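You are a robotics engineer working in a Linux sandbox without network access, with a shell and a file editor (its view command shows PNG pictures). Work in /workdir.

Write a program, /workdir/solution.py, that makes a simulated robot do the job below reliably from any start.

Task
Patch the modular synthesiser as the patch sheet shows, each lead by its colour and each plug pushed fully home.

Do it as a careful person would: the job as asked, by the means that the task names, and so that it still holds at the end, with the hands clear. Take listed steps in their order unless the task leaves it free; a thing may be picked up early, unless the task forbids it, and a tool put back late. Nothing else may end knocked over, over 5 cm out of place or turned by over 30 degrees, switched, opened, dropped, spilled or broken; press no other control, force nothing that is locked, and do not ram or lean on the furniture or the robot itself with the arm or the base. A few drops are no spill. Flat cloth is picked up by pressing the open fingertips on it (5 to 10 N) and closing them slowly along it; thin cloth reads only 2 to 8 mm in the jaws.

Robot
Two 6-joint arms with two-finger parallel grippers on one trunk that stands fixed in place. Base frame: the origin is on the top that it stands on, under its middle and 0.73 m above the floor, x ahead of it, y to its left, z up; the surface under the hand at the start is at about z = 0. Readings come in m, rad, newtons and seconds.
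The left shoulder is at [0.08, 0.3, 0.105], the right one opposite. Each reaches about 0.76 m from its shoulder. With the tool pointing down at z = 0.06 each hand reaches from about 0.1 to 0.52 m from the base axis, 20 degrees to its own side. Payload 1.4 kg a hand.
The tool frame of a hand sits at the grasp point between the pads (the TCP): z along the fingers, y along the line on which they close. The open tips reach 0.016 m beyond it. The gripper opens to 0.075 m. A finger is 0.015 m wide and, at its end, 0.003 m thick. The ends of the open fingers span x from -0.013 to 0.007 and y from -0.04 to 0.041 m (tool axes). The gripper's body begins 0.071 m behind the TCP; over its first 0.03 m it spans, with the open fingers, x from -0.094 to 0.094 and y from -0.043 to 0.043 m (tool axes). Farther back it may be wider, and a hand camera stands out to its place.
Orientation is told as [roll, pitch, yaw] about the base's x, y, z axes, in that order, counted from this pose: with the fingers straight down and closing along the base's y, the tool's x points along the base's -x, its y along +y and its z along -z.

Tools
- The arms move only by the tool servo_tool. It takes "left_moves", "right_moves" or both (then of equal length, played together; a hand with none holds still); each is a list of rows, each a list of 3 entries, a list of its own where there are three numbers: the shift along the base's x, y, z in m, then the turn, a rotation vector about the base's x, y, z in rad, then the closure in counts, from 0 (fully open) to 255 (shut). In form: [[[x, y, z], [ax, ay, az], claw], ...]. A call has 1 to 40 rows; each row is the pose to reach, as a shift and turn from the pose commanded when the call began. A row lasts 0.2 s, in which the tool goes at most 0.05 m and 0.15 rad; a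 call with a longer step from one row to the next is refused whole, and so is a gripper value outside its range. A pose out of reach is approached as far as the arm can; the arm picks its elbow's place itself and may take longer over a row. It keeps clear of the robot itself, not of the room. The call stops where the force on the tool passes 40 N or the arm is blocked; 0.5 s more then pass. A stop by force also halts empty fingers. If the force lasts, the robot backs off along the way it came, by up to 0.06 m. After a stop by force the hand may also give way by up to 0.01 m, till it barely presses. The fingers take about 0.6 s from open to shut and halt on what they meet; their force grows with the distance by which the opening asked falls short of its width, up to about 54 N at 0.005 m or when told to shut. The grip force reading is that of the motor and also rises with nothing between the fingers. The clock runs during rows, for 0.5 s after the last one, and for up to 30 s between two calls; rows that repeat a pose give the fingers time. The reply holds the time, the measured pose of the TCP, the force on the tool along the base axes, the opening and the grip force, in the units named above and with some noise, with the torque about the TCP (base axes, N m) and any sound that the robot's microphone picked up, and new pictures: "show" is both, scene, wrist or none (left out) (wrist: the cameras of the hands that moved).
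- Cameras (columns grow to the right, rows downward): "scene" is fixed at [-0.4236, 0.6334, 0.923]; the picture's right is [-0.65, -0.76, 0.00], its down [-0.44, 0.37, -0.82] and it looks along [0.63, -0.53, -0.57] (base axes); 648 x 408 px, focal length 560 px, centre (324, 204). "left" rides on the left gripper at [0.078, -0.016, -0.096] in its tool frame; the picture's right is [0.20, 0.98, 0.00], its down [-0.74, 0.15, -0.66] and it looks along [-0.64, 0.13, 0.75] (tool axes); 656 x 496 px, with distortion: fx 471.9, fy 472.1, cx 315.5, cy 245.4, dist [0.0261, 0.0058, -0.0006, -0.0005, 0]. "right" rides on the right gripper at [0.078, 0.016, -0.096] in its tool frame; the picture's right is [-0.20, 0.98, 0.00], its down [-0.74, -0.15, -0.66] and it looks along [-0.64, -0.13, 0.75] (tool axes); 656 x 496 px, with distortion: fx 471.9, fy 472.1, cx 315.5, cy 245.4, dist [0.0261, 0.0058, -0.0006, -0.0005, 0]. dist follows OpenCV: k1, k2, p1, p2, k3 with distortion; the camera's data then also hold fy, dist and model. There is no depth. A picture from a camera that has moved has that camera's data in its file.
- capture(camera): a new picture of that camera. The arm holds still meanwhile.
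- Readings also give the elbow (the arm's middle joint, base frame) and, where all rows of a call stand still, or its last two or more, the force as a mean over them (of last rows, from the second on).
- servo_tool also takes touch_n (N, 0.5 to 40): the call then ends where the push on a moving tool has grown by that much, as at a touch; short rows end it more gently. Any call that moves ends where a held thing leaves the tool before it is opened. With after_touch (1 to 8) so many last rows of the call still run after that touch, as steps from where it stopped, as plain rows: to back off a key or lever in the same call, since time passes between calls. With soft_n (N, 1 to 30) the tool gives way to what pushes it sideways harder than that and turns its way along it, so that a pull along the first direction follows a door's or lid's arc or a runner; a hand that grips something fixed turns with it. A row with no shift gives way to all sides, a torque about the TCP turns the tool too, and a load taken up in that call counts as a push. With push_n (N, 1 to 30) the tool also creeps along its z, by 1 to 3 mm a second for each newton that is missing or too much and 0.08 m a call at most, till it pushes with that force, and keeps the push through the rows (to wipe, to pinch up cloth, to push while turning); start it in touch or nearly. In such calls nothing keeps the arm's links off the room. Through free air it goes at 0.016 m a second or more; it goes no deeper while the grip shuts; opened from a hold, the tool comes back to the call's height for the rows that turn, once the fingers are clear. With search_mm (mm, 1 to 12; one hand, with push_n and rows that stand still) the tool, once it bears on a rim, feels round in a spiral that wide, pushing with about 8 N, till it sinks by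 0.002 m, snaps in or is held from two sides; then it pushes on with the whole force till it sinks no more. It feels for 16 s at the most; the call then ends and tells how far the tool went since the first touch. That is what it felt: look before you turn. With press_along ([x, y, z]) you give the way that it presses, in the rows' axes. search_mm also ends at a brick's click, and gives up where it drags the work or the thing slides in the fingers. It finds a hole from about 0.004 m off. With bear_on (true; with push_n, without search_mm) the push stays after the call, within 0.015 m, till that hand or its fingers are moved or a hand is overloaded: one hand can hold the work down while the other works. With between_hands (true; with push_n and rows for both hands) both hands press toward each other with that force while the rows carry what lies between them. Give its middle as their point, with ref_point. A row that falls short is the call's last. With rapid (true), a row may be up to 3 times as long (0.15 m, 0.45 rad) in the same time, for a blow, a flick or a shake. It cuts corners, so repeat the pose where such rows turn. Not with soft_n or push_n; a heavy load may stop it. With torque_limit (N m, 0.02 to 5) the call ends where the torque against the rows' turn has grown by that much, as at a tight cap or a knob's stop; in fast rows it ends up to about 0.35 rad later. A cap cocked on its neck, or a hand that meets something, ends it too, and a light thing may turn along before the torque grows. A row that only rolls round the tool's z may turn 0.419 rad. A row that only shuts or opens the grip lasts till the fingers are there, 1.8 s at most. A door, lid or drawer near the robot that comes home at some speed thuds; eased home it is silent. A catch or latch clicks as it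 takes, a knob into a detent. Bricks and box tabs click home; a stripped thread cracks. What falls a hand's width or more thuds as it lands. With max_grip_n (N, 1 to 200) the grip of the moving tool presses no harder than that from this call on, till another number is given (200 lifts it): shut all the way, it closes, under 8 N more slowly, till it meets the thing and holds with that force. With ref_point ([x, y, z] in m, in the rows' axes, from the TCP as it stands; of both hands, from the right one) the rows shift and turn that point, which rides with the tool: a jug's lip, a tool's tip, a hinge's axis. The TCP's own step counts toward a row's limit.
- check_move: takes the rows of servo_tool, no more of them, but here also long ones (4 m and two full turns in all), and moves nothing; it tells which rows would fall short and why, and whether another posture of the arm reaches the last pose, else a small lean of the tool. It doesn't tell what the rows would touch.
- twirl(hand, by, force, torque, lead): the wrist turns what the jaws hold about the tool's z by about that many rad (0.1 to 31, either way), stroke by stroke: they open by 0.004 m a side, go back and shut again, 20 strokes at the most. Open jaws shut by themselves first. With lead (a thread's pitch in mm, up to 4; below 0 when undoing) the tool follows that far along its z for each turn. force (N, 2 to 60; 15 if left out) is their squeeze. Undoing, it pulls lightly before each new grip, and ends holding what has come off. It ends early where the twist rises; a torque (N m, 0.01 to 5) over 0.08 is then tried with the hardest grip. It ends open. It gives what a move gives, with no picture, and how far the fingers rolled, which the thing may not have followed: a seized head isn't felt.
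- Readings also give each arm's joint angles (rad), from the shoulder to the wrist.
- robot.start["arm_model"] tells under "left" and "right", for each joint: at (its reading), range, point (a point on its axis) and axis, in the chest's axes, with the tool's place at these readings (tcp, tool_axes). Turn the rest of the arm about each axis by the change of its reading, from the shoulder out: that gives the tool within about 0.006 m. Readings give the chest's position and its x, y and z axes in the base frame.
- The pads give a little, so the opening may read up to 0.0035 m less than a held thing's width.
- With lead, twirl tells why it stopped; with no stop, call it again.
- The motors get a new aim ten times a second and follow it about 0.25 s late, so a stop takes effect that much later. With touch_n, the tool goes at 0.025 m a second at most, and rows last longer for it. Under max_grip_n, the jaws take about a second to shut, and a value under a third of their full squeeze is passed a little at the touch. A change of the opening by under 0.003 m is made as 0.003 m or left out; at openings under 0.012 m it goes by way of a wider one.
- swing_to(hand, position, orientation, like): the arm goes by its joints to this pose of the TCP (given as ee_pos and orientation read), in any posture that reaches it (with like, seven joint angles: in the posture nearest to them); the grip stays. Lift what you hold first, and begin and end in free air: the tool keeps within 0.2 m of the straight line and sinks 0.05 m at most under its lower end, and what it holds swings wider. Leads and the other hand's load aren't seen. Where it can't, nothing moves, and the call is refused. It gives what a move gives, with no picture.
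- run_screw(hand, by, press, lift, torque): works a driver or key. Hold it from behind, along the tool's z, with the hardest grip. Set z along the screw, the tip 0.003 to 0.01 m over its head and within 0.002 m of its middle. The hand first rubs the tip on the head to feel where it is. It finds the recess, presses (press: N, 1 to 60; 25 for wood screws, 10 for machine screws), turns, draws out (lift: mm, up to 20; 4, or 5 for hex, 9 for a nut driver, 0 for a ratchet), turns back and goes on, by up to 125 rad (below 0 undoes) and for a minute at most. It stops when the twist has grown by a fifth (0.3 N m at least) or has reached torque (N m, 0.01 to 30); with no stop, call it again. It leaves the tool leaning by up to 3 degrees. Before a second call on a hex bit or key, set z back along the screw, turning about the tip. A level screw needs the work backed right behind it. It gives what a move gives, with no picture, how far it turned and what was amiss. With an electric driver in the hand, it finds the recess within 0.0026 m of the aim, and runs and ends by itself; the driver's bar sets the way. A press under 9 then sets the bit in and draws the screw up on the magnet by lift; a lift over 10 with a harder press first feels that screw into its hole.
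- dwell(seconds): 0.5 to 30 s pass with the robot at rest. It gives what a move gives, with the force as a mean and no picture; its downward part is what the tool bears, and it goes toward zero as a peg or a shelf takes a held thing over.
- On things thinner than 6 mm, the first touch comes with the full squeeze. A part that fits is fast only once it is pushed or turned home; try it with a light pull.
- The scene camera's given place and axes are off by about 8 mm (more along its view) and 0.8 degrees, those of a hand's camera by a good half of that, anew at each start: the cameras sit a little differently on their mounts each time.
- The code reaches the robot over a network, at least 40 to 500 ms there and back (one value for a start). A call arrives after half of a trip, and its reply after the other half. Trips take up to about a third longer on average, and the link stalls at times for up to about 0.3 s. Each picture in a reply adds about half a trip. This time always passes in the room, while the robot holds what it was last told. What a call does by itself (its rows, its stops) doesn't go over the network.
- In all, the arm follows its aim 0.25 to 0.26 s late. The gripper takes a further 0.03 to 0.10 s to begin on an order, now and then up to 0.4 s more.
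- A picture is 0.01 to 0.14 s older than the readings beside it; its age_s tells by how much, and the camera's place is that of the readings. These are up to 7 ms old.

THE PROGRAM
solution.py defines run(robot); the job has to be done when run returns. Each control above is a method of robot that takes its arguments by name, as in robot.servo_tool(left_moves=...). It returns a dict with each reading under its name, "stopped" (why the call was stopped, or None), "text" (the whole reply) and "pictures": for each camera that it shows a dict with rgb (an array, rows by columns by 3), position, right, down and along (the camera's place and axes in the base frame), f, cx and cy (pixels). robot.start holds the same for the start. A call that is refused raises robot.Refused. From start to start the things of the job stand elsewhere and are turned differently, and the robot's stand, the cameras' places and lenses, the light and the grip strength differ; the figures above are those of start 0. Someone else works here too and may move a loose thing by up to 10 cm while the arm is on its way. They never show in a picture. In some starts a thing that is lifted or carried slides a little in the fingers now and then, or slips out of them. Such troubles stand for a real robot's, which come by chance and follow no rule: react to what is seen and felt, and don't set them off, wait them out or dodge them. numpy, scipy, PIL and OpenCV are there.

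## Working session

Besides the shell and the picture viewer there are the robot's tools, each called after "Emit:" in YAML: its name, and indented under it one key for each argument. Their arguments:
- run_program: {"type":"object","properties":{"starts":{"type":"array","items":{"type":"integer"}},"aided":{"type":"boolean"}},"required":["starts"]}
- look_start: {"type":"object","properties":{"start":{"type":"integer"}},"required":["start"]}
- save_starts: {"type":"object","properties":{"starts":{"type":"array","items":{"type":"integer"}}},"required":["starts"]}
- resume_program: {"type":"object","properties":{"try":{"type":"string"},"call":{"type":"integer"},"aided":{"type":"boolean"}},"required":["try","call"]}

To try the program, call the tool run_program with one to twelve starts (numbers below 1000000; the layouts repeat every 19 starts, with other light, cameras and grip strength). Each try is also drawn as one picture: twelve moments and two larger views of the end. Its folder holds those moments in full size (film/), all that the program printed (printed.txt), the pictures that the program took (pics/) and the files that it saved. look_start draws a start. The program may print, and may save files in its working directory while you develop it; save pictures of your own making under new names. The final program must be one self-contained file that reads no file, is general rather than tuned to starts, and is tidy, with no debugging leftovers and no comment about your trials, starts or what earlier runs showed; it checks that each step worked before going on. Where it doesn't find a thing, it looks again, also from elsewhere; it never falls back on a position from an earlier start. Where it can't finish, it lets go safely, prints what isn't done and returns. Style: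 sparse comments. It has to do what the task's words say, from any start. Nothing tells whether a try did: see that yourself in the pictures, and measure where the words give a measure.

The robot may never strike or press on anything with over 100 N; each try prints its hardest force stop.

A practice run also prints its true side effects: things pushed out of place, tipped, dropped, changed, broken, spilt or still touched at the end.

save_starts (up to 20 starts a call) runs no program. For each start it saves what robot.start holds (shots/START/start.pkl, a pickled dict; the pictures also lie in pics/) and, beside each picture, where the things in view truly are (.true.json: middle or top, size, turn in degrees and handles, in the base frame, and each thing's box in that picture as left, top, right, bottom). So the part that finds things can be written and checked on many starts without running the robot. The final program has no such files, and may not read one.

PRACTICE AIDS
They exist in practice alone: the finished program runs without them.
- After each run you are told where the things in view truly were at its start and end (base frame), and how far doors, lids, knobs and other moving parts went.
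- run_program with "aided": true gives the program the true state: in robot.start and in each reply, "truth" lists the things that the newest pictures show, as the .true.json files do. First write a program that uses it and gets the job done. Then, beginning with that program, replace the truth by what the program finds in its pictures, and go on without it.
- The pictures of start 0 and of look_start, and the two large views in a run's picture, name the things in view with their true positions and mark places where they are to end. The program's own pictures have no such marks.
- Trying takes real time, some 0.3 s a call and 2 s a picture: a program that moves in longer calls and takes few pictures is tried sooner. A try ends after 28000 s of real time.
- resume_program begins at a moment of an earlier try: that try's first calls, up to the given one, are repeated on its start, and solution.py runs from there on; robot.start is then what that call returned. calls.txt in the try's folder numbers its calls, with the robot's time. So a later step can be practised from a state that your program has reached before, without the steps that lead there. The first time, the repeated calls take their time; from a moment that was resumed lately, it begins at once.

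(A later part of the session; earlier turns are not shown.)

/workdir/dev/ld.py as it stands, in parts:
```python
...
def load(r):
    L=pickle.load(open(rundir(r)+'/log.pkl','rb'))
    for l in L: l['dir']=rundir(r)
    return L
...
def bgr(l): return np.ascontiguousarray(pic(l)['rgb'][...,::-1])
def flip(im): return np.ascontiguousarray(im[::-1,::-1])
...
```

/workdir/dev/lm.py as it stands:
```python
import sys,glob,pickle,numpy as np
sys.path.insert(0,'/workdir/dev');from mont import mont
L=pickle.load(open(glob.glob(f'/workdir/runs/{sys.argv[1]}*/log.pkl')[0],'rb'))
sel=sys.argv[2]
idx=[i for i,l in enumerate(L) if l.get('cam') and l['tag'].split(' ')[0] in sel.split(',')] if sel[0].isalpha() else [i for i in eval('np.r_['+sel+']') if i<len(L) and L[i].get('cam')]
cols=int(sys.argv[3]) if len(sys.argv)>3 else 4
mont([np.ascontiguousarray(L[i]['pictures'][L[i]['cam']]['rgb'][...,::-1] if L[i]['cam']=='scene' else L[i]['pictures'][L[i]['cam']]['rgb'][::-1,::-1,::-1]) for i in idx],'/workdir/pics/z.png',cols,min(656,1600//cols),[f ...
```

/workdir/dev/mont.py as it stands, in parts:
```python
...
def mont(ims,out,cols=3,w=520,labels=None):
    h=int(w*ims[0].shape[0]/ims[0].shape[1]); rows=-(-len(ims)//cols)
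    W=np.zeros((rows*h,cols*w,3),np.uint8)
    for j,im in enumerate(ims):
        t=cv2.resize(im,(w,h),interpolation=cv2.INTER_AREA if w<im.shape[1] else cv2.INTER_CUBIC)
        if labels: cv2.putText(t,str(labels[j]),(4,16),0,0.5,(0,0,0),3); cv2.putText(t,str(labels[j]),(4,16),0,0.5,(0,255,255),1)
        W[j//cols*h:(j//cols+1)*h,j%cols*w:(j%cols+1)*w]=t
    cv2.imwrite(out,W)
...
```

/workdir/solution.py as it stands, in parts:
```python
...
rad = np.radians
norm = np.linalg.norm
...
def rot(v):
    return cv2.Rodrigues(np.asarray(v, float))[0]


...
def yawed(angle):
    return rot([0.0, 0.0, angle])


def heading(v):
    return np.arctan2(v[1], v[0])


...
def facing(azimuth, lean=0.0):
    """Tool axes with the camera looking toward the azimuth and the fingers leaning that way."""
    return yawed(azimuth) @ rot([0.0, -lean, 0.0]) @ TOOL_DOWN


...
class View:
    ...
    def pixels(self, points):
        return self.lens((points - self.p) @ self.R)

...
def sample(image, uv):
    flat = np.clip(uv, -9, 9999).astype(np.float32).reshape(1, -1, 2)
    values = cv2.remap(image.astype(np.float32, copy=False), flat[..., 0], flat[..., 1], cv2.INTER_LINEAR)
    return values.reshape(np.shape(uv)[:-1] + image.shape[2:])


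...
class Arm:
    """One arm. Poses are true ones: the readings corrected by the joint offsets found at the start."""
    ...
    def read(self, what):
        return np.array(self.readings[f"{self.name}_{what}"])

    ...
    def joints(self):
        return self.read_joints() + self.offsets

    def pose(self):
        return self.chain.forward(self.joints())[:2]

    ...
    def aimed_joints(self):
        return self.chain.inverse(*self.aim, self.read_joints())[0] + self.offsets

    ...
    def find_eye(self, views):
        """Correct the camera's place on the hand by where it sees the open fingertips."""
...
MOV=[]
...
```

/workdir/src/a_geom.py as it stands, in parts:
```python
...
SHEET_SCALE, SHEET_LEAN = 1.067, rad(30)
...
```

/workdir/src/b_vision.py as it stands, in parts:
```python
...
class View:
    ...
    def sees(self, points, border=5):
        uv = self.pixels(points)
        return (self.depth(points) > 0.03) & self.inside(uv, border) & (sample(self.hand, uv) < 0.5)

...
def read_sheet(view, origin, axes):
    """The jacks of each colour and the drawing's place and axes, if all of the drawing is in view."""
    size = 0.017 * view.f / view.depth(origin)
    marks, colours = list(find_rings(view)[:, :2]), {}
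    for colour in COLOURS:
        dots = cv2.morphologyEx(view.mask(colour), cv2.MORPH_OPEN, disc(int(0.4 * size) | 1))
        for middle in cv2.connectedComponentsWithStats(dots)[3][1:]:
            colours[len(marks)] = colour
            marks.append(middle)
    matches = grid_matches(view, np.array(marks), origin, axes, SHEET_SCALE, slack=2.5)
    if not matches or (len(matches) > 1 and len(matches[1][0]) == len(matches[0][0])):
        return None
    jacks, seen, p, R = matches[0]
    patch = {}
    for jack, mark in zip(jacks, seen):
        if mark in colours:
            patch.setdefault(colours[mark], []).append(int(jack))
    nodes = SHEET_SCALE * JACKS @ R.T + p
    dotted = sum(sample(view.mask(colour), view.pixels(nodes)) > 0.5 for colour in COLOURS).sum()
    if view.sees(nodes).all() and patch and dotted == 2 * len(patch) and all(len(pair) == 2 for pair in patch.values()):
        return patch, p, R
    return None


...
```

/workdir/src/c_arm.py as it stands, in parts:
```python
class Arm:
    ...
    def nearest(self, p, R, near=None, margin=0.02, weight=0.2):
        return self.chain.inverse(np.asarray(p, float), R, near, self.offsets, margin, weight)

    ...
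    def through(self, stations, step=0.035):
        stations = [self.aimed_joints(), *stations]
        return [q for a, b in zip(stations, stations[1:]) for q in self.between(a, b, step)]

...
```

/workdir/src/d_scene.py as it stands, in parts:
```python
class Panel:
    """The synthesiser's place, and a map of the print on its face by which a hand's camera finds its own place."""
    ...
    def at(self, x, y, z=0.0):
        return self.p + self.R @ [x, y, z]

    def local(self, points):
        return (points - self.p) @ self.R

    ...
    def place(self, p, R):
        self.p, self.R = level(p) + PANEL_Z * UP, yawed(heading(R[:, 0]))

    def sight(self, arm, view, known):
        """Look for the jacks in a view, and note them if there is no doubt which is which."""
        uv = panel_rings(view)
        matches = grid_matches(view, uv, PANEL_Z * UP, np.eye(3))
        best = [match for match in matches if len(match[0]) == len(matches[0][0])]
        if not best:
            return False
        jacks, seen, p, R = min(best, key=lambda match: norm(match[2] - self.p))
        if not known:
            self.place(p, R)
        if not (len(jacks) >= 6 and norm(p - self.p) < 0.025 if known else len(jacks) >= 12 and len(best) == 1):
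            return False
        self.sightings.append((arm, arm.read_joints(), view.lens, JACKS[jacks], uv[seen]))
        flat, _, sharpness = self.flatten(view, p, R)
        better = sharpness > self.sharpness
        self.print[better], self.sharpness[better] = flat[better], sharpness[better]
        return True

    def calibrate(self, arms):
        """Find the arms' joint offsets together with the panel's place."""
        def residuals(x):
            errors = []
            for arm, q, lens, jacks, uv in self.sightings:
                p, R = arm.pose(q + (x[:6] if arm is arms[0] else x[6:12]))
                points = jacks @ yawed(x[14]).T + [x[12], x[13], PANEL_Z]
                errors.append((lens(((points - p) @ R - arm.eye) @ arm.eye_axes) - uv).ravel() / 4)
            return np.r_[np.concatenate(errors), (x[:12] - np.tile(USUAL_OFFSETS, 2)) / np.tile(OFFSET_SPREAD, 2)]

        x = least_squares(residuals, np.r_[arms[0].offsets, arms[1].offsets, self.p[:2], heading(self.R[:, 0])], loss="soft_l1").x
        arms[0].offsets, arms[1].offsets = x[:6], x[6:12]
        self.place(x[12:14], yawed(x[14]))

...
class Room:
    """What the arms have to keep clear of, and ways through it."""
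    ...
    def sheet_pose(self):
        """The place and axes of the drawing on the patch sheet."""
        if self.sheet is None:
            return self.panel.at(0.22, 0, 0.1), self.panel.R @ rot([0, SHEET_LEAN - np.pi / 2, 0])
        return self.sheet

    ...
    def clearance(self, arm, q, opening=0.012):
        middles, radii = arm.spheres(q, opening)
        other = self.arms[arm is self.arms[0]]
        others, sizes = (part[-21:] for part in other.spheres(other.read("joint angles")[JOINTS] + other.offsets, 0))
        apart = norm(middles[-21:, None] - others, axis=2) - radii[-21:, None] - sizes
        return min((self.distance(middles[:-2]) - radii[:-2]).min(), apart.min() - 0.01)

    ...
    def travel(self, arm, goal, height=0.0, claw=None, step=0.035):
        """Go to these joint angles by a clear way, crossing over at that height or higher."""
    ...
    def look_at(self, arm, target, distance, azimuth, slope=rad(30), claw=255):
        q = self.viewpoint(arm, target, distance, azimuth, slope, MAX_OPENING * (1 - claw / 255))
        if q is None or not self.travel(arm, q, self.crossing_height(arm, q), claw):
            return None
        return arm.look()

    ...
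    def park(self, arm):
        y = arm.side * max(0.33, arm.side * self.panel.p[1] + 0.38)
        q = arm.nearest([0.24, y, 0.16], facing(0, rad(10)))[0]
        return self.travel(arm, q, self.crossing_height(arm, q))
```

View /workdir/start0/pics/000_scene.png

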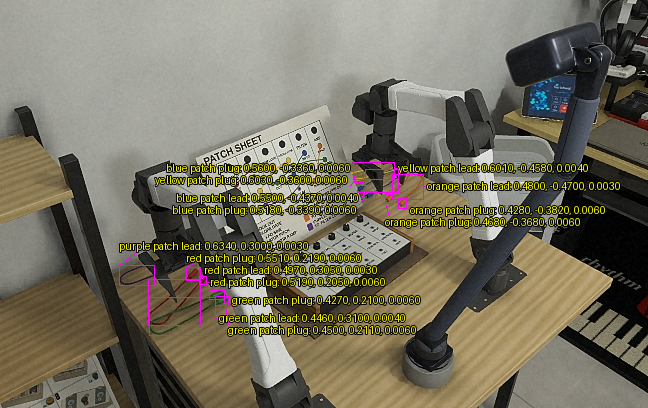

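```bash
cd /workdir; python3 dev/lm.py 010 0:12 4; cat dev/e8.py; cat dev/base.py | head -60
```

```text
def run(robot):
  try:
    arms,panel=survey(robot)
    for a in arms:
        s=a.side
        for d,az,lean in(((0.0,0.1,0.19),-25,52),((0.03,0.03,0.18),-12,50)):
            r=a.go(panel.p+panel.R@(np.array(d)*[1,s,1]),panel.R@facing(rad(az*s),rad(lean)),claw=255);said(r);a.look('sheet')
        a.go((0.24,0.32*s,0.15),facing(0))
        a.go((0.3,0.32*s,0.16),facing(0,rad(10)));a.look('lead')
        a.go(panel.p+panel.R@[0.2,0.3*s,0.1],facing(0,rad(20)));a.look('lead')
    pickle.dump(dict(p=panel.p,R=panel.R,off=[a.offsets for a in arms],eye=[(a.eye,a.eye_axes) for a in arms]),open('cal.pkl','wb'))
  finally: dump()
import numpy as np, pickle, time, cv2
from scipy.spatial.transform import Rotation as Rot
np.set_printoptions(precision=4,suppress=True,linewidth=200)
R0=np.diag([-1.,1,-1]); UP=np.array([0,0,1.]); rad=np.radians
def rot(v):
    v=np.asarray(v,float); a=np.linalg.norm(v)
    if a<1e-12: return np.eye(3)
    k=v/a; K=np.array([[0,-k[2],k[1]],[k[2],0,-k[0]],[-k[1],k[0],0]])
    return np.eye(3)+np.sin(a)*K+(1-np.cos(a))*K@K
def rvec(R): return Rot.from_matrix(R).as_rotvec()
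class Kin:
    J=[0,1,3,4,5,6]
    def __init__(s,m,chest):
        s.at=np.array(m['at'])[s.J]; s.rng=np.array(m['range'])[s.J]
        s.pt=np.array(m['point'])[s.J]+chest; s.ax=np.array(m['axis'])[s.J]; s.ax/=np.linalg.norm(s.ax,axis=1)[:,None]
        s.tcp=np.array(m['tcp'])+chest; s.R=Rot.from_matrix(np.array(m['tool_axes']).T).as_matrix()
    def fk(s,q):
        R=np.eye(3);t=np.zeros(3);P=[];A=[]
        for i in range(6):
            P.append(R@s.pt[i]+t);A.append(R@s.ax[i])
            Q=rot(s.ax[i]*(q[i]-s.at[i])); t=t+R@(s.pt[i]-Q@s.pt[i]); R=R@Q
        return R@s.tcp+t,R@s.R,np.array(P),np.array(A)
    def ik(s,p,R,q=None):
        q=(s.at if q is None else q).copy()
        for it in range(80):
            p1,R1,P,A=s.fk(q)
            e=np.r_[p-p1,0.2*rvec(R@R1.T)]
            if np.linalg.norm(e)<1e-5: break
            Jm=np.vstack([np.cross(A,p1-P).T,0.2*A.T])
            d=np.linalg.solve(Jm.T@Jm+1e-4*np.eye(6),Jm.T@e)
            q=np.clip(q+d*min(1,0.4/abs(d).max()),s.rng[:,0],s.rng[:,1])
        return q,np.linalg.norm(e)
def pickR(az,al):
    d=np.array([np.cos(az),np.sin(az),0])
    z=d*np.cos(al)-UP*np.sin(al); x=d*np.sin(al)+UP*np.cos(al)
    return np.c_[x,np.cross(z,x),z]
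def insR(az,al): return rot([0,0,az])@rot([0,-al,0])@R0
LOG=[]
class Rig:
    def __init__(s,robot,model=None):
        s.r=robot; s.last=robot.start
        am=robot.start.get('arm_model') or model
        s.kin={h:Kin(am[h],np.array(robot.start['chest position'])) for h in('left','right')}
        s.claw={h:0 for h in s.kin}
    def pose(s,h):
        return np.array(s.last[h+'_ee_pos']),Rot.from_euler('xyz',s.last[h+'_orientation']).as_matrix()@R0
    def q(s,h): return np.array(s.last[h+'_joint angles'])[Kin.J]
    def send(s,h,rows,**kw):
        r=s.r.servo_tool(**{h+'_moves':[[list(map(float,a)),list(map(float,b)),int(c)] for a,b,c in rows]},**kw)
        s.last={**s.last,**r}; s.claw[h]=rows[-1][2]
        if r['stopped']: print('   stopped:',r['stopped'])
        return r
    def rel(s,h,d,w=(0,0,0),claw=None,step=0.04,hold=0,**kw):
        d=np.array(d,float);w=np.array(w,float)
        n=max(1,int(np.ceil(max(np.linalg.norm(d)/step,np.linalg.norm(w)/0.13))))
        c=s.claw[h] if claw is None else claw
        return s.send(h,[(d*min(i,n)/n,w*min(i,n)/n,c) for i in range(1,n+1+hold)],**kw)
    def line(s,h,p,R,**kw):
        p0,Ra=s.pose(h); return s.rel(h,np.array(p)-p0,rvec(R@Ra.T),**kw)
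    def go(s,h,p,R,claw=None):
```

View /workdir/pics/z.png

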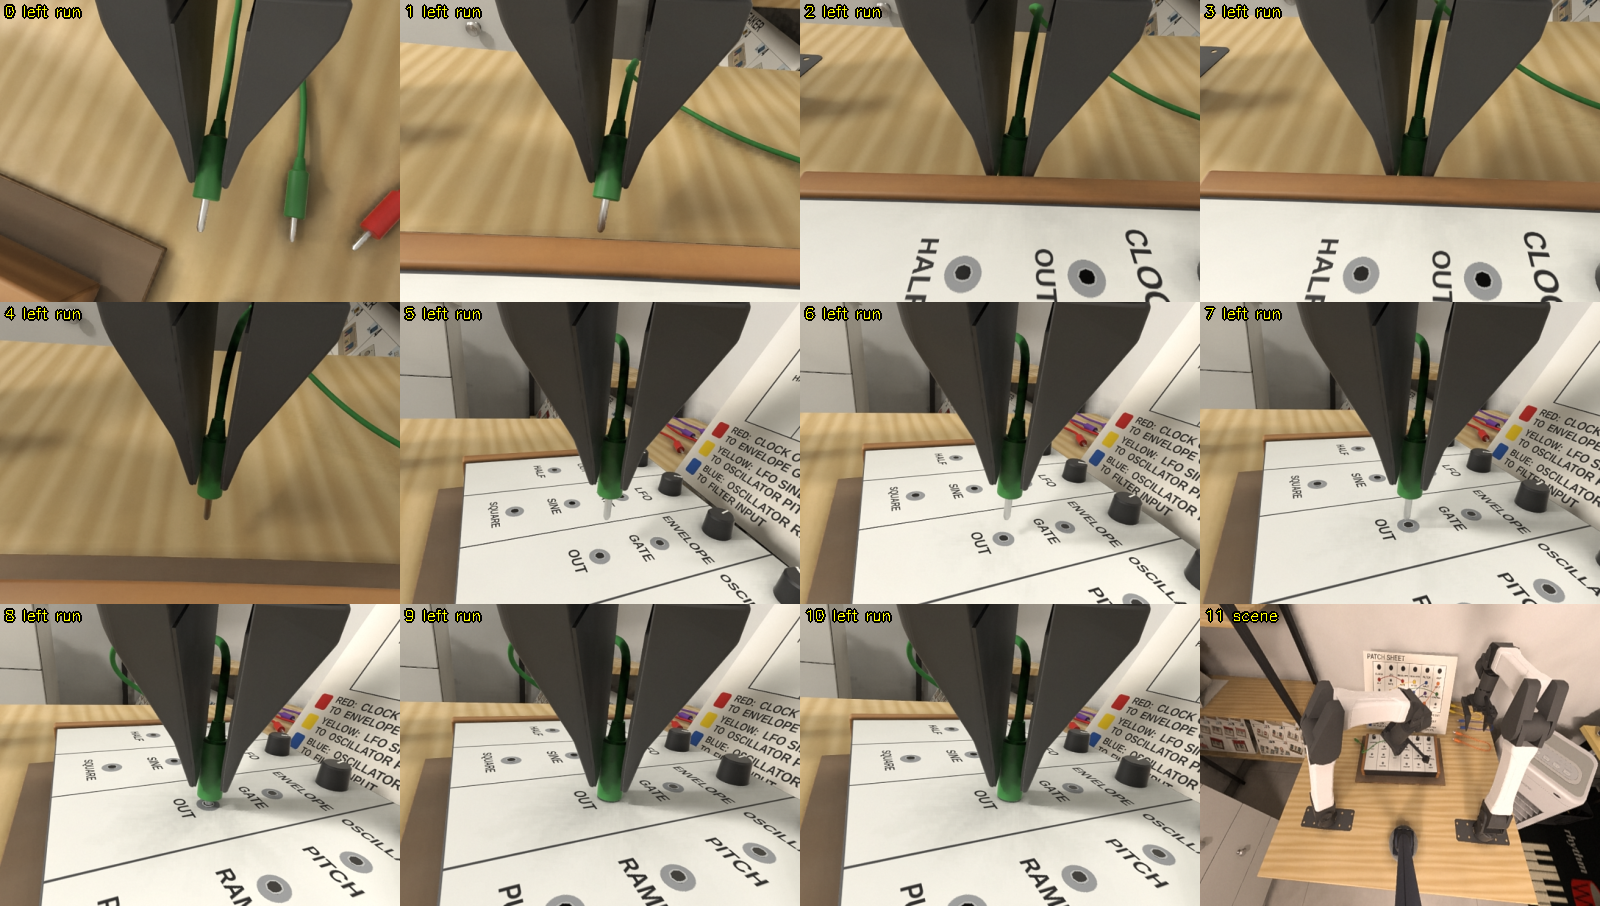

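```bash
cd /workdir; ls src_old; grep -n "def survey" -A60 runs/013_start1/solution.py | head -90; python3 - <<'E'
import json,glob,numpy as np,pickle
for s in range(19):
    T={}
    for f in glob.glob(f'/workdir/shots/{s}/pics/*.true.json')+glob.glob(f'/workdir/shots/{s}/*.true.json'):
        d=json.load(open(f)); d=d if isinstance(d,list) else d.get('things',d)
        for t in d: T[(t['name'],tuple(t.get('centre',t.get('top',[]))))]=t
    syn=[t for k,t in T.items() if 'synth' in k[0]]
    pl=[(k[0][0],round(k[1][0],2),round(k[1][1],2),int(t['yaw'])) for k,t in T.items() if 'plug' in k[0]]
    st=pickle.load(open(f'/workdir/shots/{s}/start.pkl','rb'))
    print(s,[(t.get('centre'),t.get('yaw')) for t in syn][:1],np.round(st['left_ee_pos'],2),np.round(st['right_ee_pos'],2),len(pl))
E
```

```text
a_geom.py
b_vision.py
c_arm.py
547:def survey(robot):
548-    rd=dict(robot.start); arms=[Arm(robot,n,rd) for n in('left','right')]; panel=Panel(arms)
549-    for a in arms:
550-        s=a.side; views=[]
551-        a.go((0.19,0.12*s,0.17),facing(rad(-30*s),rad(3)),claw=0); views.append(a.look()); panel.note(a,views[-1])
552-        c=panel.p
553-        for d,az,lean in(((-0.1,0.04,0.12),-10,8),((-0.04,0.12,0.1),-75,0),((-0.04,0.0,0.05),-30,18)):
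554-            a.go(c+np.array(d)*[1,s,1],facing(rad(az*s),rad(lean))); views.append(a.look()); m=panel.note(a,views[-1]); print(m and len(m[0]))
555-        print(a.find_eye(views),a.eye)
556-        a.go((0.24,0.32*s,0.15),facing(0))
557-    print('rms',panel.calibrate(),np.degrees(arms[0].offsets),np.degrees(arms[1].offsets),panel.p)
558-    return arms,panel
559-def run(robot):
560-  try:
561-    arms,panel=survey(robot)
562-    for a in arms:
563-        s=a.side
564-        for d,az,lean in(((0.0,0.1,0.19),-25,52),((0.03,0.03,0.18),-12,50)):
565-            r=a.go(panel.p+panel.R@(np.array(d)*[1,s,1]),panel.R@facing(rad(az*s),rad(lean)),claw=255);said(r);a.look('sheet')
566-        a.go((0.24,0.32*s,0.15),facing(0))
567-        a.go((0.3,0.32*s,0.16),facing(0,rad(10)));a.look('lead')
568-        a.go(panel.p+panel.R@[0.2,0.3*s,0.1],facing(0,rad(20)));a.look('lead')
569-    pickle.dump(dict(p=panel.p,R=panel.R,off=[a.offsets for a in arms],eye=[(a.eye,a.eye_axes) for a in arms]),open('cal.pkl','wb'))
570-  finally: dump()
0 [] [0.4  0.3  0.12] [ 0.4  -0.3   0.12] 10
1 [] [0.4  0.3  0.11] [ 0.4  -0.3   0.12] 10
2 [] [0.4  0.3  0.12] [ 0.4  -0.3   0.13] 10
3 [] [0.39 0.3  0.12] [ 0.4  -0.3   0.12] 10
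4 [] [0.4  0.3  0.11] [ 0.4  -0.3   0.12] 10
5 [] [0.4  0.3  0.12] [ 0.4  -0.3   0.13] 10
6 [] [0.4  0.3  0.12] [ 0.4  -0.3   0.12] 10
7 [] [0.4  0.3  0.12] [ 0.4  -0.3   0.12] 10
8 [] [0.27 0.46 0.11] [ 0.4  -0.3   0.12] 10
9 [] [0.4  0.3  0.11] [ 0.4  -0.3   0.12] 10
10 [] [0.27 0.47 0.11] [ 0.4  -0.3   0.12] 10
11 [] [0.4  0.3  0.12] [ 0.4  -0.3   0.12] 10
12 [] [0.4  0.3  0.12] [ 0.4  -0.3   0.12] 10
13 [] [0.4  0.3  0.12] [ 0.39 -0.22  0.12] 9
14 [] [0.4  0.3  0.12] [ 0.4  -0.3   0.12] 9
15 [] [0.4  0.3  0.13] [ 0.4  -0.3   0.12] 10
16 [] [0.4  0.3  0.11] [ 0.4  -0.3   0.12] 10
17 [] [0.4  0.3  0.12] [ 0.4  -0.3   0.12] 10
18 [([0.3, 0.027, 0.037], -94.0)] [0.27 0.46 0.11] [ 0.4  -0.3   0.12] 8
```

```bash
cd /workdir; df -h . | tail -1; du -sh runs; free -g | head -2
cat > dev/mk.sh <<'E'
cd /workdir; cat src/*.py dev/dbg.py "$@" > solution.py
E
cat > dev/dbg.py <<'E'


import pickle, sys, glob, time, traceback
np.set_printoptions(precision=4,suppress=True,linewidth=200)
LOG=[];MOV=[];NOTES=[];G=dict(calls=0,pics=0,job=None,t=0)
class Counting:
    def __init__(s,r): s.r=r; s.start=r.start; s.Refused=r.Refused
    def __getattr__(s,n):
        f=getattr(s.r,n)
        def g(*a,**k):
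            r=f(*a,**k);G['calls']+=1;G['pics']+=len(r.get('pictures') or {});G['t']=r.get('t',G['t'])
            odd=[l for l in r['text'].split('\n') if l and not l.startswith(('left_','right_','chest','head ','t:','left j','right j'))]
            if n!='capture' and (odd or r['stopped']): D('said',r['stopped'] or '',[o[:150] for o in odd if not r['stopped'] or r['stopped'] not in o])
            return r
        return g
def fmt(x):
    if isinstance(x,(float,np.floating)): return f'{x:.4g}'
    return str(x)
def D(*a): NOTES.append(f"[{len(LOG)} c{G['calls']} t{G['t']:.0f}] "+' '.join(fmt(x) for x in a))
def mm(v): return np.round(np.asarray(v)*1000,1)
def deg(v): return np.round(np.degrees(v),1)
_look=Arm.look
def look(self,tag=None):
    v=_look(self);f=sys._getframe(1)
    while f.f_code.co_name in('look_at',): f=f.f_back
    rd={k:x for k,x in self.readings.items() if k not in('pictures','text')}
    pic=self.readings['pictures'][self.name]
    rd['pictures']={self.name:{k:x for k,x in pic.items() if k!='rgb'}}
    LOG.append(dict(tag=tag or f.f_code.co_name,cam=self.name,vp=v.p,vR=v.R,gains=self.gains,pose=self.pose(),k=G['pics']-1,call=G['calls'],**rd))
    return v
Arm.look=look
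def scene(robot,tag=''):
    r=robot.capture(camera='scene'); LOG.append(dict(tag=tag,cam='scene',k=G['pics']-1,call=G['calls'],**r))
_send=Arm.send
def send(self,path,claw=None,**o):
    q0=self.joints();a0=self.aimed_joints();r=_send(self,path,claw,**o)
    MOV.append(dict(arm=self.name,q0=q0,a0=a0,a=self.aimed_joints(),rows=len(path),opt=o,n=len(LOG),call=G['calls'],q=self.joints(),F=self.read('contact_force'),ok=r,by=sys._getframe(1).f_code.co_name,by2=sys._getframe(2).f_code.co_name));return r
Arm.send=send
def state(a,tag=''):
    p,R=a.pose(); D(tag,f"p={mm(p)} z={R[:,2].round(2)} F={a.read('contact_force')} open={a.read('opening')} gf={a.read('gripper_force')}")
def truth(a,c,both=False):
    for t in a.readings.get('truth') or []:
        if t['name']==c+' patch plug' and (both or norm(np.array(t['centre'])-a.pose()[0])<0.05): D('      true',t['centre'],t['yaw'],t['tilt'],t['foot_top_z'])
def checkpoint(tag=''):
    j=G['job'];rb=j.arms[0].robot;rd=j.arms[0].readings;pics=rd['pictures']
    for a in j.arms:a.robot=None
    rd['pictures']={};si=j.panel.sightings;j.panel.sightings=[];ce=j.panel.cells;j.panel.cells=None
    pickle.dump(j,open(f"ck{G['calls']}.pkl",'wb'));D('CHECKPOINT',G['calls'],tag)
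    for a in j.arms:a.robot=rb
    rd['pictures']=pics;j.panel.sightings=si;j.panel.cells=ce
def restore(robot,run,call):
    class U(pickle.Unpickler):
        def find_class(s,m,n): return globals()[n] if n in('Job','Arm','Chain','Panel','Room') else super().find_class(m,n)
    j=U(open(glob.glob(f'/workdir/runs/{run}*/ck{call}.pkl')[0],'rb')).load()
    j.arms[0].readings.update(robot.start);j.panel.cells=Panel().cells
    for a in j.arms:a.robot=robot
    G['job']=j;G['calls']=call;return j
def dump():
    for l in LOG: l['total']=G['pics']
    pickle.dump(LOG,open('log.pkl','wb'));pickle.dump(MOV,open('mov.pkl','wb'));open('notes.txt','w').write('\n'.join(NOTES)+'\n')
_init=Job.__init__
def init(self,robot): G['job']=self;_init(self,robot)
Job.__init__=init
main=run
def run(robot):
    try: main(Counting(robot))
    except Exception: D(traceback.format_exc());print(traceback.format_exc()[-900:])
    finally: dump()
E
cat > src/e_job.py <<'E'


class Job:
    def __init__(self, robot):
        readings = dict(robot.start)
        self.arms = [Arm(robot, name, readings) for name in ("left", "right")]
        self.room = Room(self.arms)
        self.panel = self.room.panel
        self.patch = {}

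    def glance(self, arm, p, azimuth, lean, claw):
        q = arm.nearest(p, facing(rad(azimuth) * arm.side, rad(lean)), margin=0.08)[0]
        arm.send(arm.through([q]), claw)
        return arm.look()

    def find_panel(self, arm):
        for x, y, lean in ((0.19, 0.12, 3), (0.19, 0.02, 20), (0.14, 0.04, -5)):
            self.panel.sight(arm, self.glance(arm, [x, y * arm.side, 0.17], -30, lean, 255), known=False)
            for aside in (0.04, -0.01, 0.08):
                p = np.clip(self.panel.at(-0.1, aside * arm.side, 0.12), [0.11, -0.2, 0], [0.27, 0.2, 1])
                view = self.glance(arm, p, -10, 8, 255)
                if self.panel.sight(arm, view, known=False):
                    return True
        return False

    def survey(self):
        """Find the panel, and with its help the errors of the arms and their cameras."""
        views = {arm: [arm.view(arm.readings["pictures"][arm.name])] for arm in self.arms}
        for arm in self.arms:
            views[arm].append(self.glance(arm, [0.24, 0.33 * arm.side, 0.16], 0, 10, 0))
        for arm in self.arms:
            if not self.panel.sightings and not self.find_panel(arm):
                return False
            for x, y, z, azimuth, lean, claw in ((-0.09, 0.07, 0.11, -20, 12, 255), (-0.02, 0.05, 0.07, 40, 25, 0), (-0.03, 0.07, 0.06, -10, 10, 0),
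                                                 (-0.03, -0.04, 0.06, -40, 25, 0), (-0.03, 0.1, 0.09, -80, 5, 0)):
                view = self.glance(arm, self.panel.at(x, y * arm.side, z), azimuth, lean, claw)
                if self.panel.sight(arm, view, known=True) and claw:
                    arm.gains = arm.gains * self.panel.white_balance(view)
                D('sight',arm.name,len(self.panel.sightings),len(self.panel.sightings[-1][3]),'clear',mm(self.room.clearance(arm,arm.joints(),0.075))) #DBG
                if not claw:
                    views[arm].append(view)
            ok = arm.find_eye(views[arm])
            D('eye',ok,mm(arm.eye),arm.gains) #DBG
            arm.send(arm.through([arm.nearest([0.24, 0.36 * arm.side, 0.16], facing(0, rad(10)))[0]]), 255)
        self.panel.calibrate(self.arms)
        D('panel',mm(self.panel.p),deg(heading(self.panel.R[:,0])),deg(self.arms[0].offsets),deg(self.arms[1].offsets)) #DBG
        return True

    def read_patch(self):
        """Read the sheet until two views of it agree."""
        patches = []
        for x, y, z, azimuth in ((0.02, 0.03, 0.18, -12), (0.0, 0.1, 0.19, -25), (-0.02, 0.0, 0.2, 0), (-0.03, 0.14, 0.2, -30)):
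            for arm in self.arms:
                for lean in (48, 56):
                    found = read_sheet(self.glance(arm, self.panel.at(x, y * arm.side, z), azimuth, lean, 255), *self.room.sheet_pose())
                    D('sheet',found and (found[0],mm(self.panel.local(found[1])),deg(heading(found[2][:,0])))) #DBG
                    if found:
                        self.room.sheet = found[1], yawed(heading(found[2][:, 1]) - np.pi / 2) @ rot([0, SHEET_LEAN - np.pi / 2, 0])
                        self.patch = found[0] if found[0] in patches else {}
                        patches.append(found[0])
                self.room.park(arm)
                if self.patch:
                    return True
        return False


def run(robot):
    job = Job(robot)
    job.survey() and job.read_patch()
E
python3 - <<'E'
import re
s=open('/workdir/src/d_scene.py').read()
s=s.replace('''    def calibrate(self, arms):''','''    def white_balance(self, view):
        points = self.cells[::8, ::8].reshape(-1, 3) @ self.R.T + self.p
        white = np.median(sample(view.smooth, view.pixels(points[view.sees(points)])), axis=0)
        return np.clip(white.mean() / white, 0.8, 1.25)

    def calibrate(self, arms):''')
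open('/workdir/src/d_scene.py','w').write(s)
E
cat > dev/x1.py <<'E'
def main(robot):
    j=Job(robot); print(j.survey(), j.read_patch()); checkpoint()
    rng=np.random.default_rng(0)
    for a,(y,az) in zip(j.arms,((0.05,40),(0.08,20))):
        q=a.nearest(j.panel.at(0,y,0.05),facing(rad(az),rad(28)))[0]
        j.room.travel(a,q,0.12)
        for k in range(25):
            a.send([q+rng.uniform(-1,1,6)*rad([1.2,1.2,1.2,2.5,2.5,2.5])])
        j.room.park(a)
E
sh dev/mk.sh dev/x1.py
```

```text
/dev/vda        252G  1.9G   80G   3% /
409M	runs
               total        used        free      shared  buff/cache   available
Mem:               3           0           3           0           0           3
```

Emit:
run_program:
  starts: [9,1]
  aided: true

```text
start 9: the program ran to its end; ended at 63 s after 40 calls; force stops 0; side effects: none; picture: runs/014_start9/film.png
truly, at the start (base frame, m): red patch lead middle [0.552, 0.393, 0.003]; red patch plug middle [0.518, 0.302, 0.006], turned 159.0 degrees; red patch plug middle [0.557, 0.287, 0.006], turned 159.0 degrees; yellow patch lead middle [0.597, -0.347, 0.003]; yellow patch plug middle [0.603, -0.245, 0.006], turned 165.0 degrees; yellow patch plug middle [0.644, -0.256, 0.006], turned 165.0 degrees; blue patch lead middle [0.524, -0.392, 0.003]; blue patch plug middle [0.502, -0.292, 0.006], turned -179.0 degrees; blue patch plug middle [0.544, -0.292, 0.006], turned -179.0 degrees; green patch lead middle [0.424, 0.384, 0.003]; green patch plug middle [0.429, 0.282, 0.006], turned -166.0 degrees; green patch plug middle [0.469, 0.292, 0.006], turned -166.0 degrees; orange patch lead middle [0.418, -0.353, 0.003]; orange patch plug middle [0.426, -0.251, 0.006], turned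 164.0 degrees; orange patch plug middle [0.466, -0.262, 0.006], turned 164.0 degrees; purple patch lead middle [0.6, 0.46, 0.003]
truly, at the end (base frame, m): red patch lead middle [0.552, 0.393, 0.003]; red patch plug middle [0.518, 0.302, 0.006], turned 159.0 degrees; red patch plug middle [0.557, 0.287, 0.006], turned 159.0 degrees; yellow patch lead middle [0.597, -0.347, 0.003]; yellow patch plug middle [0.603, -0.245, 0.006], turned 165.0 degrees; yellow patch plug middle [0.644, -0.256, 0.006], turned 165.0 degrees; blue patch lead middle [0.524, -0.392, 0.003]; blue patch plug middle [0.502, -0.292, 0.006], turned -179.0 degrees; blue patch plug middle [0.544, -0.292, 0.006], turned -179.0 degrees; green patch lead middle [0.424, 0.384, 0.003]; green patch plug middle [0.429, 0.282, 0.006], turned -166.0 degrees; green patch plug middle [0.469, 0.292, 0.006], turned -166.0 degrees; orange patch lead middle [0.418, -0.353, 0.003]; orange patch plug middle [0.426, -0.251, 0.006], turned 164.0 degrees; orange patch plug middle [0.466, -0.262, 0.006], turned 164.0 degrees; purple patch lead middle [0.6, 0.46, 0.003]
truly, parts that move: cooler swing button slides from 0 (shut) to 1 (open) mm: -0 at the start, -0 to -0 on the way, -0 at the end; cooler cool button slides from 0 (shut) to 1 (open) mm: -0 at the start, -0 to -0 on the way, -0 at the end
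True True
Traceback (most recent call last):
  File "solution.py", line 977, in run
    try: main(Counting(robot))
         ~~~~^^^^^^^^^^^^^^^^^
  File "solution.py", line 981, in main
    j=Job(robot); print(j.survey(), j.read_patch()); checkpoint()
                                                     ~~~~~~~~~~^^
  File "solution.py", line 959, in checkpoint
    pickle.dump(j,open(f"ck{G['calls']}.pkl",'wb'));D('CHECKPOINT',G['calls'],tag)
    ~~~~~~~~~~~^^^^^^^^^^^^^^^^^^^^^^^^^^^^^^^^^^^^
_pickle.PicklingError: Can't pickle <class '<run_path>.Job'>: import of module '<run_path>' failed

start 1: the program ran to its end; ended at 53 s after 35 calls; force stops 0; side effects: none; picture: runs/014_start1/film.png
truly, at the start (base frame, m): red patch lead middle [0.497, 0.434, 0.003]; red patch plug middle [0.48, 0.333, 0.006], turned -178.0 degrees; red patch plug middle [0.522, 0.334, 0.006], turned -178.0 degrees; yellow patch lead middle [0.597, -0.288, 0.003]; blue patch lead middle [0.523, -0.294, 0.003]; blue patch plug middle [0.479, -0.201, 0.006], turned -166.0 degrees; blue patch plug middle [0.52, -0.191, 0.006], turned -166.0 degrees; green patch lead middle [0.362, 0.477, 0.003]; green patch plug middle [0.377, 0.376, 0.006], turned -160.0 degrees; green patch plug middle [0.416, 0.39, 0.006], turned -160.0 degrees; orange patch lead middle [0.428, -0.337, 0.003]; orange patch plug middle [0.385, -0.244, 0.006], turned -167.0 degrees; orange patch plug middle [0.426, -0.235, 0.006], turned -167.0 degrees; purple patch lead middle [0.596, 0.453, 0.003]; purple patch plug middle [0.557, 0.359, 0.006], turned 169.0 degrees; purple patch plug middle [0.598, 0.351, 0.006], turned 169.0 degrees
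truly, at the end (base frame, m): red patch lead middle [0.497, 0.434, 0.003]; yellow patch lead middle [0.597, -0.288, 0.003]; yellow patch plug middle [0.566, -0.191, 0.006], turned -174.0 degrees; yellow patch plug middle [0.608, -0.187, 0.006], turned -174.0 degrees; blue patch lead middle [0.523, -0.294, 0.003]; blue patch plug middle [0.479, -0.201, 0.006], turned -166.0 degrees; blue patch plug middle [0.52, -0.191, 0.006], turned -166.0 degrees; green patch lead middle [0.362, 0.477, 0.003]; green patch plug middle [0.377, 0.376, 0.006], turned -160.0 degrees; green patch plug middle [0.416, 0.39, 0.006], turned -160.0 degrees; orange patch lead middle [0.428, -0.337, 0.003]; orange patch plug middle [0.385, -0.244, 0.006], turned -167.0 degrees; orange patch plug middle [0.426, -0.235, 0.006], turned -167.0 degrees; purple patch lead middle [0.596, 0.453, 0.003]; purple patch plug middle [0.557, 0.359, 0.006], turned 169.0 degrees; purple patch plug middle [0.598, 0.351, 0.006], turned 169.0 degrees
True True
Traceback (most recent call last):
  File "solution.py", line 977, in run
    try: main(Counting(robot))
         ~~~~^^^^^^^^^^^^^^^^^
  File "solution.py", line 981, in main
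    j=Job(robot); print(j.survey(), j.read_patch()); checkpoint()
                                                     ~~~~~~~~~~^^
  File "solution.py", line 959, in checkpoint
    pickle.dump(j,open(f"ck{G['calls']}.pkl",'wb'));D('CHECKPOINT',G['calls'],tag)
    ~~~~~~~~~~~^^^^^^^^^^^^^^^^^^^^^^^^^^^^^^^^^^^^
_pickle.PicklingError: Can't pickle <class '<run_path>.Job'>: import of module '<run_path>' failed
```

```bash
cd /workdir; cat runs/014_start*/notes.txt; tail -3 runs/014_start9/calls.txt; ls runs/014_start9/pics | head -8;  ls runs/014_start9/pics | wc -l
python3 - <<'E'
s=open('/workdir/dev/dbg.py').read()
s=s.replace("_init=Job.__init__","""import types
_m=sys.modules['sol']=types.ModuleType('sol')
for _c in(Job,Arm,Chain,Panel,Room): _c.__module__='sol';setattr(_m,_c.__name__,_c)
_init=Job.__init__""")
open('/workdir/dev/dbg.py','w').write(s)
E
cat > dev/lm.py <<'E'
exec(open('/workdir/dev/ld.py').read())
L=load(sys.argv[1]);sel=sys.argv[2]
idx=[i for i,l in enumerate(L) if l['tag'].split(' ')[0] in sel.split(',')] if sel[0].isalpha() else [i for i in eval('np.r_['+sel+']') if i<len(L)]
cols=int(sys.argv[3]) if len(sys.argv)>3 else 4
mont([bgr(L[i]) if L[i]['cam']=='scene' else flip(bgr(L[i])) for i in idx],'/workdir/pics/z.png',cols,min(656,1600//cols),[f"{i} {L[i]['cam']} {L[i]['tag']}" for i in idx])
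E
sed -i '1i def D(*a): print(*a)\nmm=lambda v:np.round(np.asarray(v)*1000,1);deg=lambda v:np.round(np.degrees(v),1)' dev/ld.py
sh dev/mk.sh dev/x1.py; python3 dev/lm.py 014_start9 0:20 5
```

```text
[5 c10 t11] sight left 3 14 clear 94.4
[6 c12 t14] sight left 4 7 clear 52.1
[7 c14 t17] sight left 5 9 clear 43.6
[8 c16 t19] sight left 6 8 clear 41.1
[9 c18 t22] sight left 7 15 clear 70.2
[9 c18 t22] eye True [ 83.  -12.7 -97. ] [1.0128 0.9847 1.0029]
[10 c21 t29] sight right 7 15 clear 23.9
[11 c23 t32] sight right 8 7 clear 49.8
[12 c25 t35] sight right 9 10 clear 38.8
[13 c27 t37] sight right 9 10 clear 43.8
[14 c29 t40] sight right 9 10 clear 69.5
[14 c29 t40] eye True [ 82.9  13.9 -97.6] [1. 1. 1.]
[14 c30 t44] panel [232.1 105.3  52. ] 3 [-1.9  0.1  0.7  4.6  0.  -0.7] [ 1.5  1.  -0.4  1.   0.7 -0. ]
[15 c32 t47] sheet ({'red': [0, 5], 'yellow': [3, 7], 'purple': [4, 11], 'green': [6, 14], 'blue': [8, 10], 'orange': [12, 13]}, array([274.3, -33.5, 105.5]), np.float64(4.7))
[16 c34 t49] sheet ({'red': [0, 5], 'yellow': [3, 7], 'purple': [4, 11], 'green': [6, 14], 'blue': [8, 10], 'orange': [12, 13]}, array([274.1, -34.3, 105.3]), np.float64(4.6))
[16 c35 t52] Traceback (most recent call last):
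  File "solution.py", line 977, in run
    try: main(Counting(robot))
         ~~~~^^^^^^^^^^^^^^^^^
  File "solution.py", line 981, in main
    j=Job(robot); print(j.survey(), j.read_patch()); checkpoint()
                                                     ~~~~~~~~~~^^
  File "solution.py", line 959, in checkpoint
    pickle.dump(j,open(f"ck{G['calls']}.pkl",'wb'));D('CHECKPOINT',G['calls'],tag)
    ~~~~~~~~~~~^^^^^^^^^^^^^^^^^^^^^^^^^^^^^^^^^^^^
_pickle.PicklingError: Can't pickle <class '<run_path>.Job'>: import of module '<run_path>' failed

[5 c10 t11] sight left 3 14 clear 92.1
[6 c12 t14] sight left 4 7 clear 50.6
[7 c14 t17] sight left 5 7 clear 40.1
[8 c16 t19] sight left 6 9 clear 41.1
[9 c18 t22] sight left 7 15 clear 70.5
[9 c18 t22] eye True [ 74.  -13.8 -86.3] [0.9696 0.9863 1.0474]
[10 c21 t29] sight right 8 14 clear 90
[11 c23 t32] sight right 9 7 clear 52.7
[12 c25 t35] sight right 10 9 clear 40
[13 c27 t37] sight right 11 9 clear 42.6
[14 c29 t40] sight right 12 16 clear 70.2
[14 c29 t40] eye True [ 79.2  15.6 -94.7] [1.003  0.9813 1.0164]
[14 c30 t44] panel [297.2  25.7  52. ] 2.4 [ 0.8  0.2  0.2  2.5  1.3 -0.6] [ 0.3  0.8  0.1  3.1  1.7 -2.5]
[15 c32 t47] sheet None
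[16 c34 t49] sheet None
[17 c37 t57] sheet ({'red': [0, 5], 'yellow': [3, 7], 'purple': [4, 11], 'green': [6, 14], 'blue': [8, 10], 'orange': [12, 13]}, array([239.2, -26.3, 105.2]), np.float64(-0.8))
[18 c39 t59] sheet ({'red': [0, 5], 'yellow': [3, 7], 'purple': [4, 11], 'green': [6, 14], 'blue': [8, 10], 'orange': [12, 13]}, array([238.5, -25.7, 105.9]), np.float64(-0.6))
[18 c40 t63] Traceback (most recent call last):
  File "solution.py", line 977, in run
    try: main(Counting(robot))
         ~~~~^^^^^^^^^^^^^^^^^
  File "solution.py", line 981, in main
    j=Job(robot); print(j.survey(), j.read_patch()); checkpoint()
                                                     ~~~~~~~~~~^^
  File "solution.py", line 959, in checkpoint
    pickle.dump(j,open(f"ck{G['calls']}.pkl",'wb'));D('CHECKPOINT',G['calls'],tag)
    ~~~~~~~~~~~^^^^^^^^^^^^^^^^^^^^^^^^^^^^^^^^^^^^
_pickle.PicklingError: Can't pickle <class '<run_path>.Job'>: import of module '<run_path>' failed

38 59.1 s servo_tool
39 59.3 s capture
40 63.2 s servo_tool
000_left.json
000_left.png
000_right.json
000_right.png
000_scene.json
000_scene.png
002_left.json
002_left.png
42
```

View /workdir/pics/z.png

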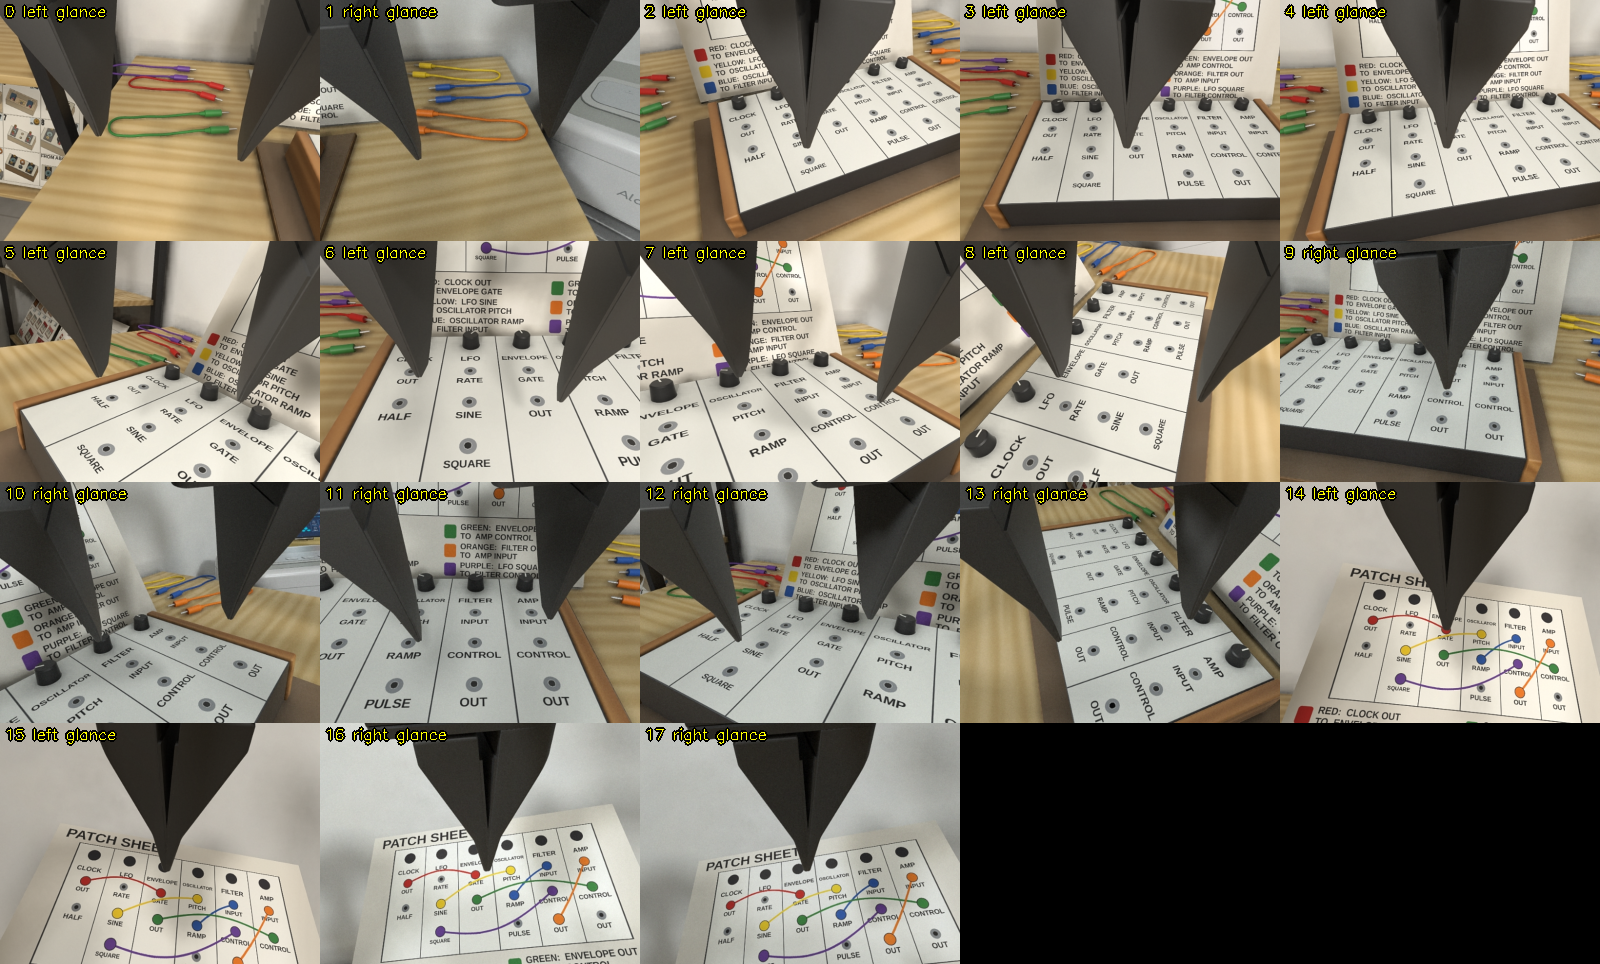

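```bash
cd /workdir; python3 - <<'E'
def sub(f,a,b):
    s=open(f).read(); assert s.count(a)==1,(f,a,s.count(a)); open(f,'w').write(s.replace(a,b))
sub('src/b_vision.py','''    """The jacks of each colour and the drawing's place and axes, if all of the drawing is in view."""''','''    """The drawing's place and axes and, if all of it is in view, the jacks of each colour."""''')
sub('src/b_vision.py','''    if view.sees(nodes).all() and patch and dotted == 2 * len(patch) and all(len(pair) == 2 for pair in patch.values()):
        return patch, p, R
    return None
''','''    whole = view.sees(nodes).all() and dotted == 2 * len(patch) and all(len(pair) == 2 for pair in patch.values())
    return p, R, patch if whole else {}
''')
sub('src/d_scene.py','''    def sight(self, arm, view, known):''','''    def sight(self, arm, view):''')
sub('src/d_scene.py','''        if not known:
            self.place(p, R)
        if not (len(jacks) >= 6 and norm(p - self.p) < 0.025 if known else len(jacks) >= 12 and len(best) == 1):
            return False
''','''        if not self.sightings:
            self.place(p, R)
        expected = any(sighting[0] is arm for sighting in self.sightings) and norm(p - self.p) < 0.02
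        if not (len(jacks) >= 12 and len(best) == 1 or len(jacks) >= 6 and expected):
            return False
''')
s=open('src/e_job.py').read()
s=s.replace(', known=False','').replace('''                if self.panel.sight(arm, view, known=True) and claw:
                    arm.gains = arm.gains * self.panel.white_balance(view)
''','''                if self.panel.sight(arm, view):
                    self.panel.calibrate(self.arms)
                    arm.gains = arm.gains * self.panel.white_balance(view) ** 0.6
''').replace('''        self.panel.calibrate(self.arms)
        D('panel\'''','''        D('panel\'''')
a=s.index('        for x, y, z, azimuth in ((0.02');b=s.index('def run(')
s=s[:a]+'''        for arm in self.arms:
            for distance, turn in ((0.36, 0), (0.33, -15), (0.4, 8), (0.3, -25), (0.37, -8)):
                p, R = self.room.sheet_pose()
                view = self.room.look_at(arm, p - 0.014 * R[:, 0], distance, rad(turn) * arm.side, rad(77))
                found = view and read_sheet(view, p, R)
                D('sheet',found and (found[2],mm(self.panel.local(found[0])),deg(heading(found[1][:,0])))) #DBG
                if found:
                    p, R, patch = found
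                    self.room.sheet = p, yawed(heading(R[:, 1]) - np.pi / 2) @ rot([0, SHEET_LEAN - np.pi / 2, 0])
                    if patch and patch in patches:
                        self.patch = patch
                        break
                    patches.append(patch)
            self.room.park(arm)
            if self.patch:
                return True
        return False


'''+s[b:]
open('src/e_job.py','w').write(s)
E
cat > dev/ed.py <<'E'
def sub(f,a,b):
    f='/workdir/src/'+{'a':'a_geom','b':'b_vision','c':'c_arm','d':'d_scene','e':'e_job'}[f]+'.py' if len(f)==1 else f
    s=open(f).read(); assert s.count(a)==1,(f,a,s.count(a)); open(f,'w').write(s.replace(a,b))
def swap(f,start,end,b):
    f='/workdir/src/'+{'a':'a_geom','b':'b_vision','c':'c_arm','d':'d_scene','e':'e_job'}[f]+'.py' if len(f)==1 else f
    s=open(f).read(); assert s.count(start)==1,(f,start,s.count(start)); i=s.index(start); j=s.index(end,i+1) if end else len(s); open(f,'w').write(s[:i]+b+s[j:])
E
sh dev/mk.sh dev/x1.py
```

```text
(no output)
```

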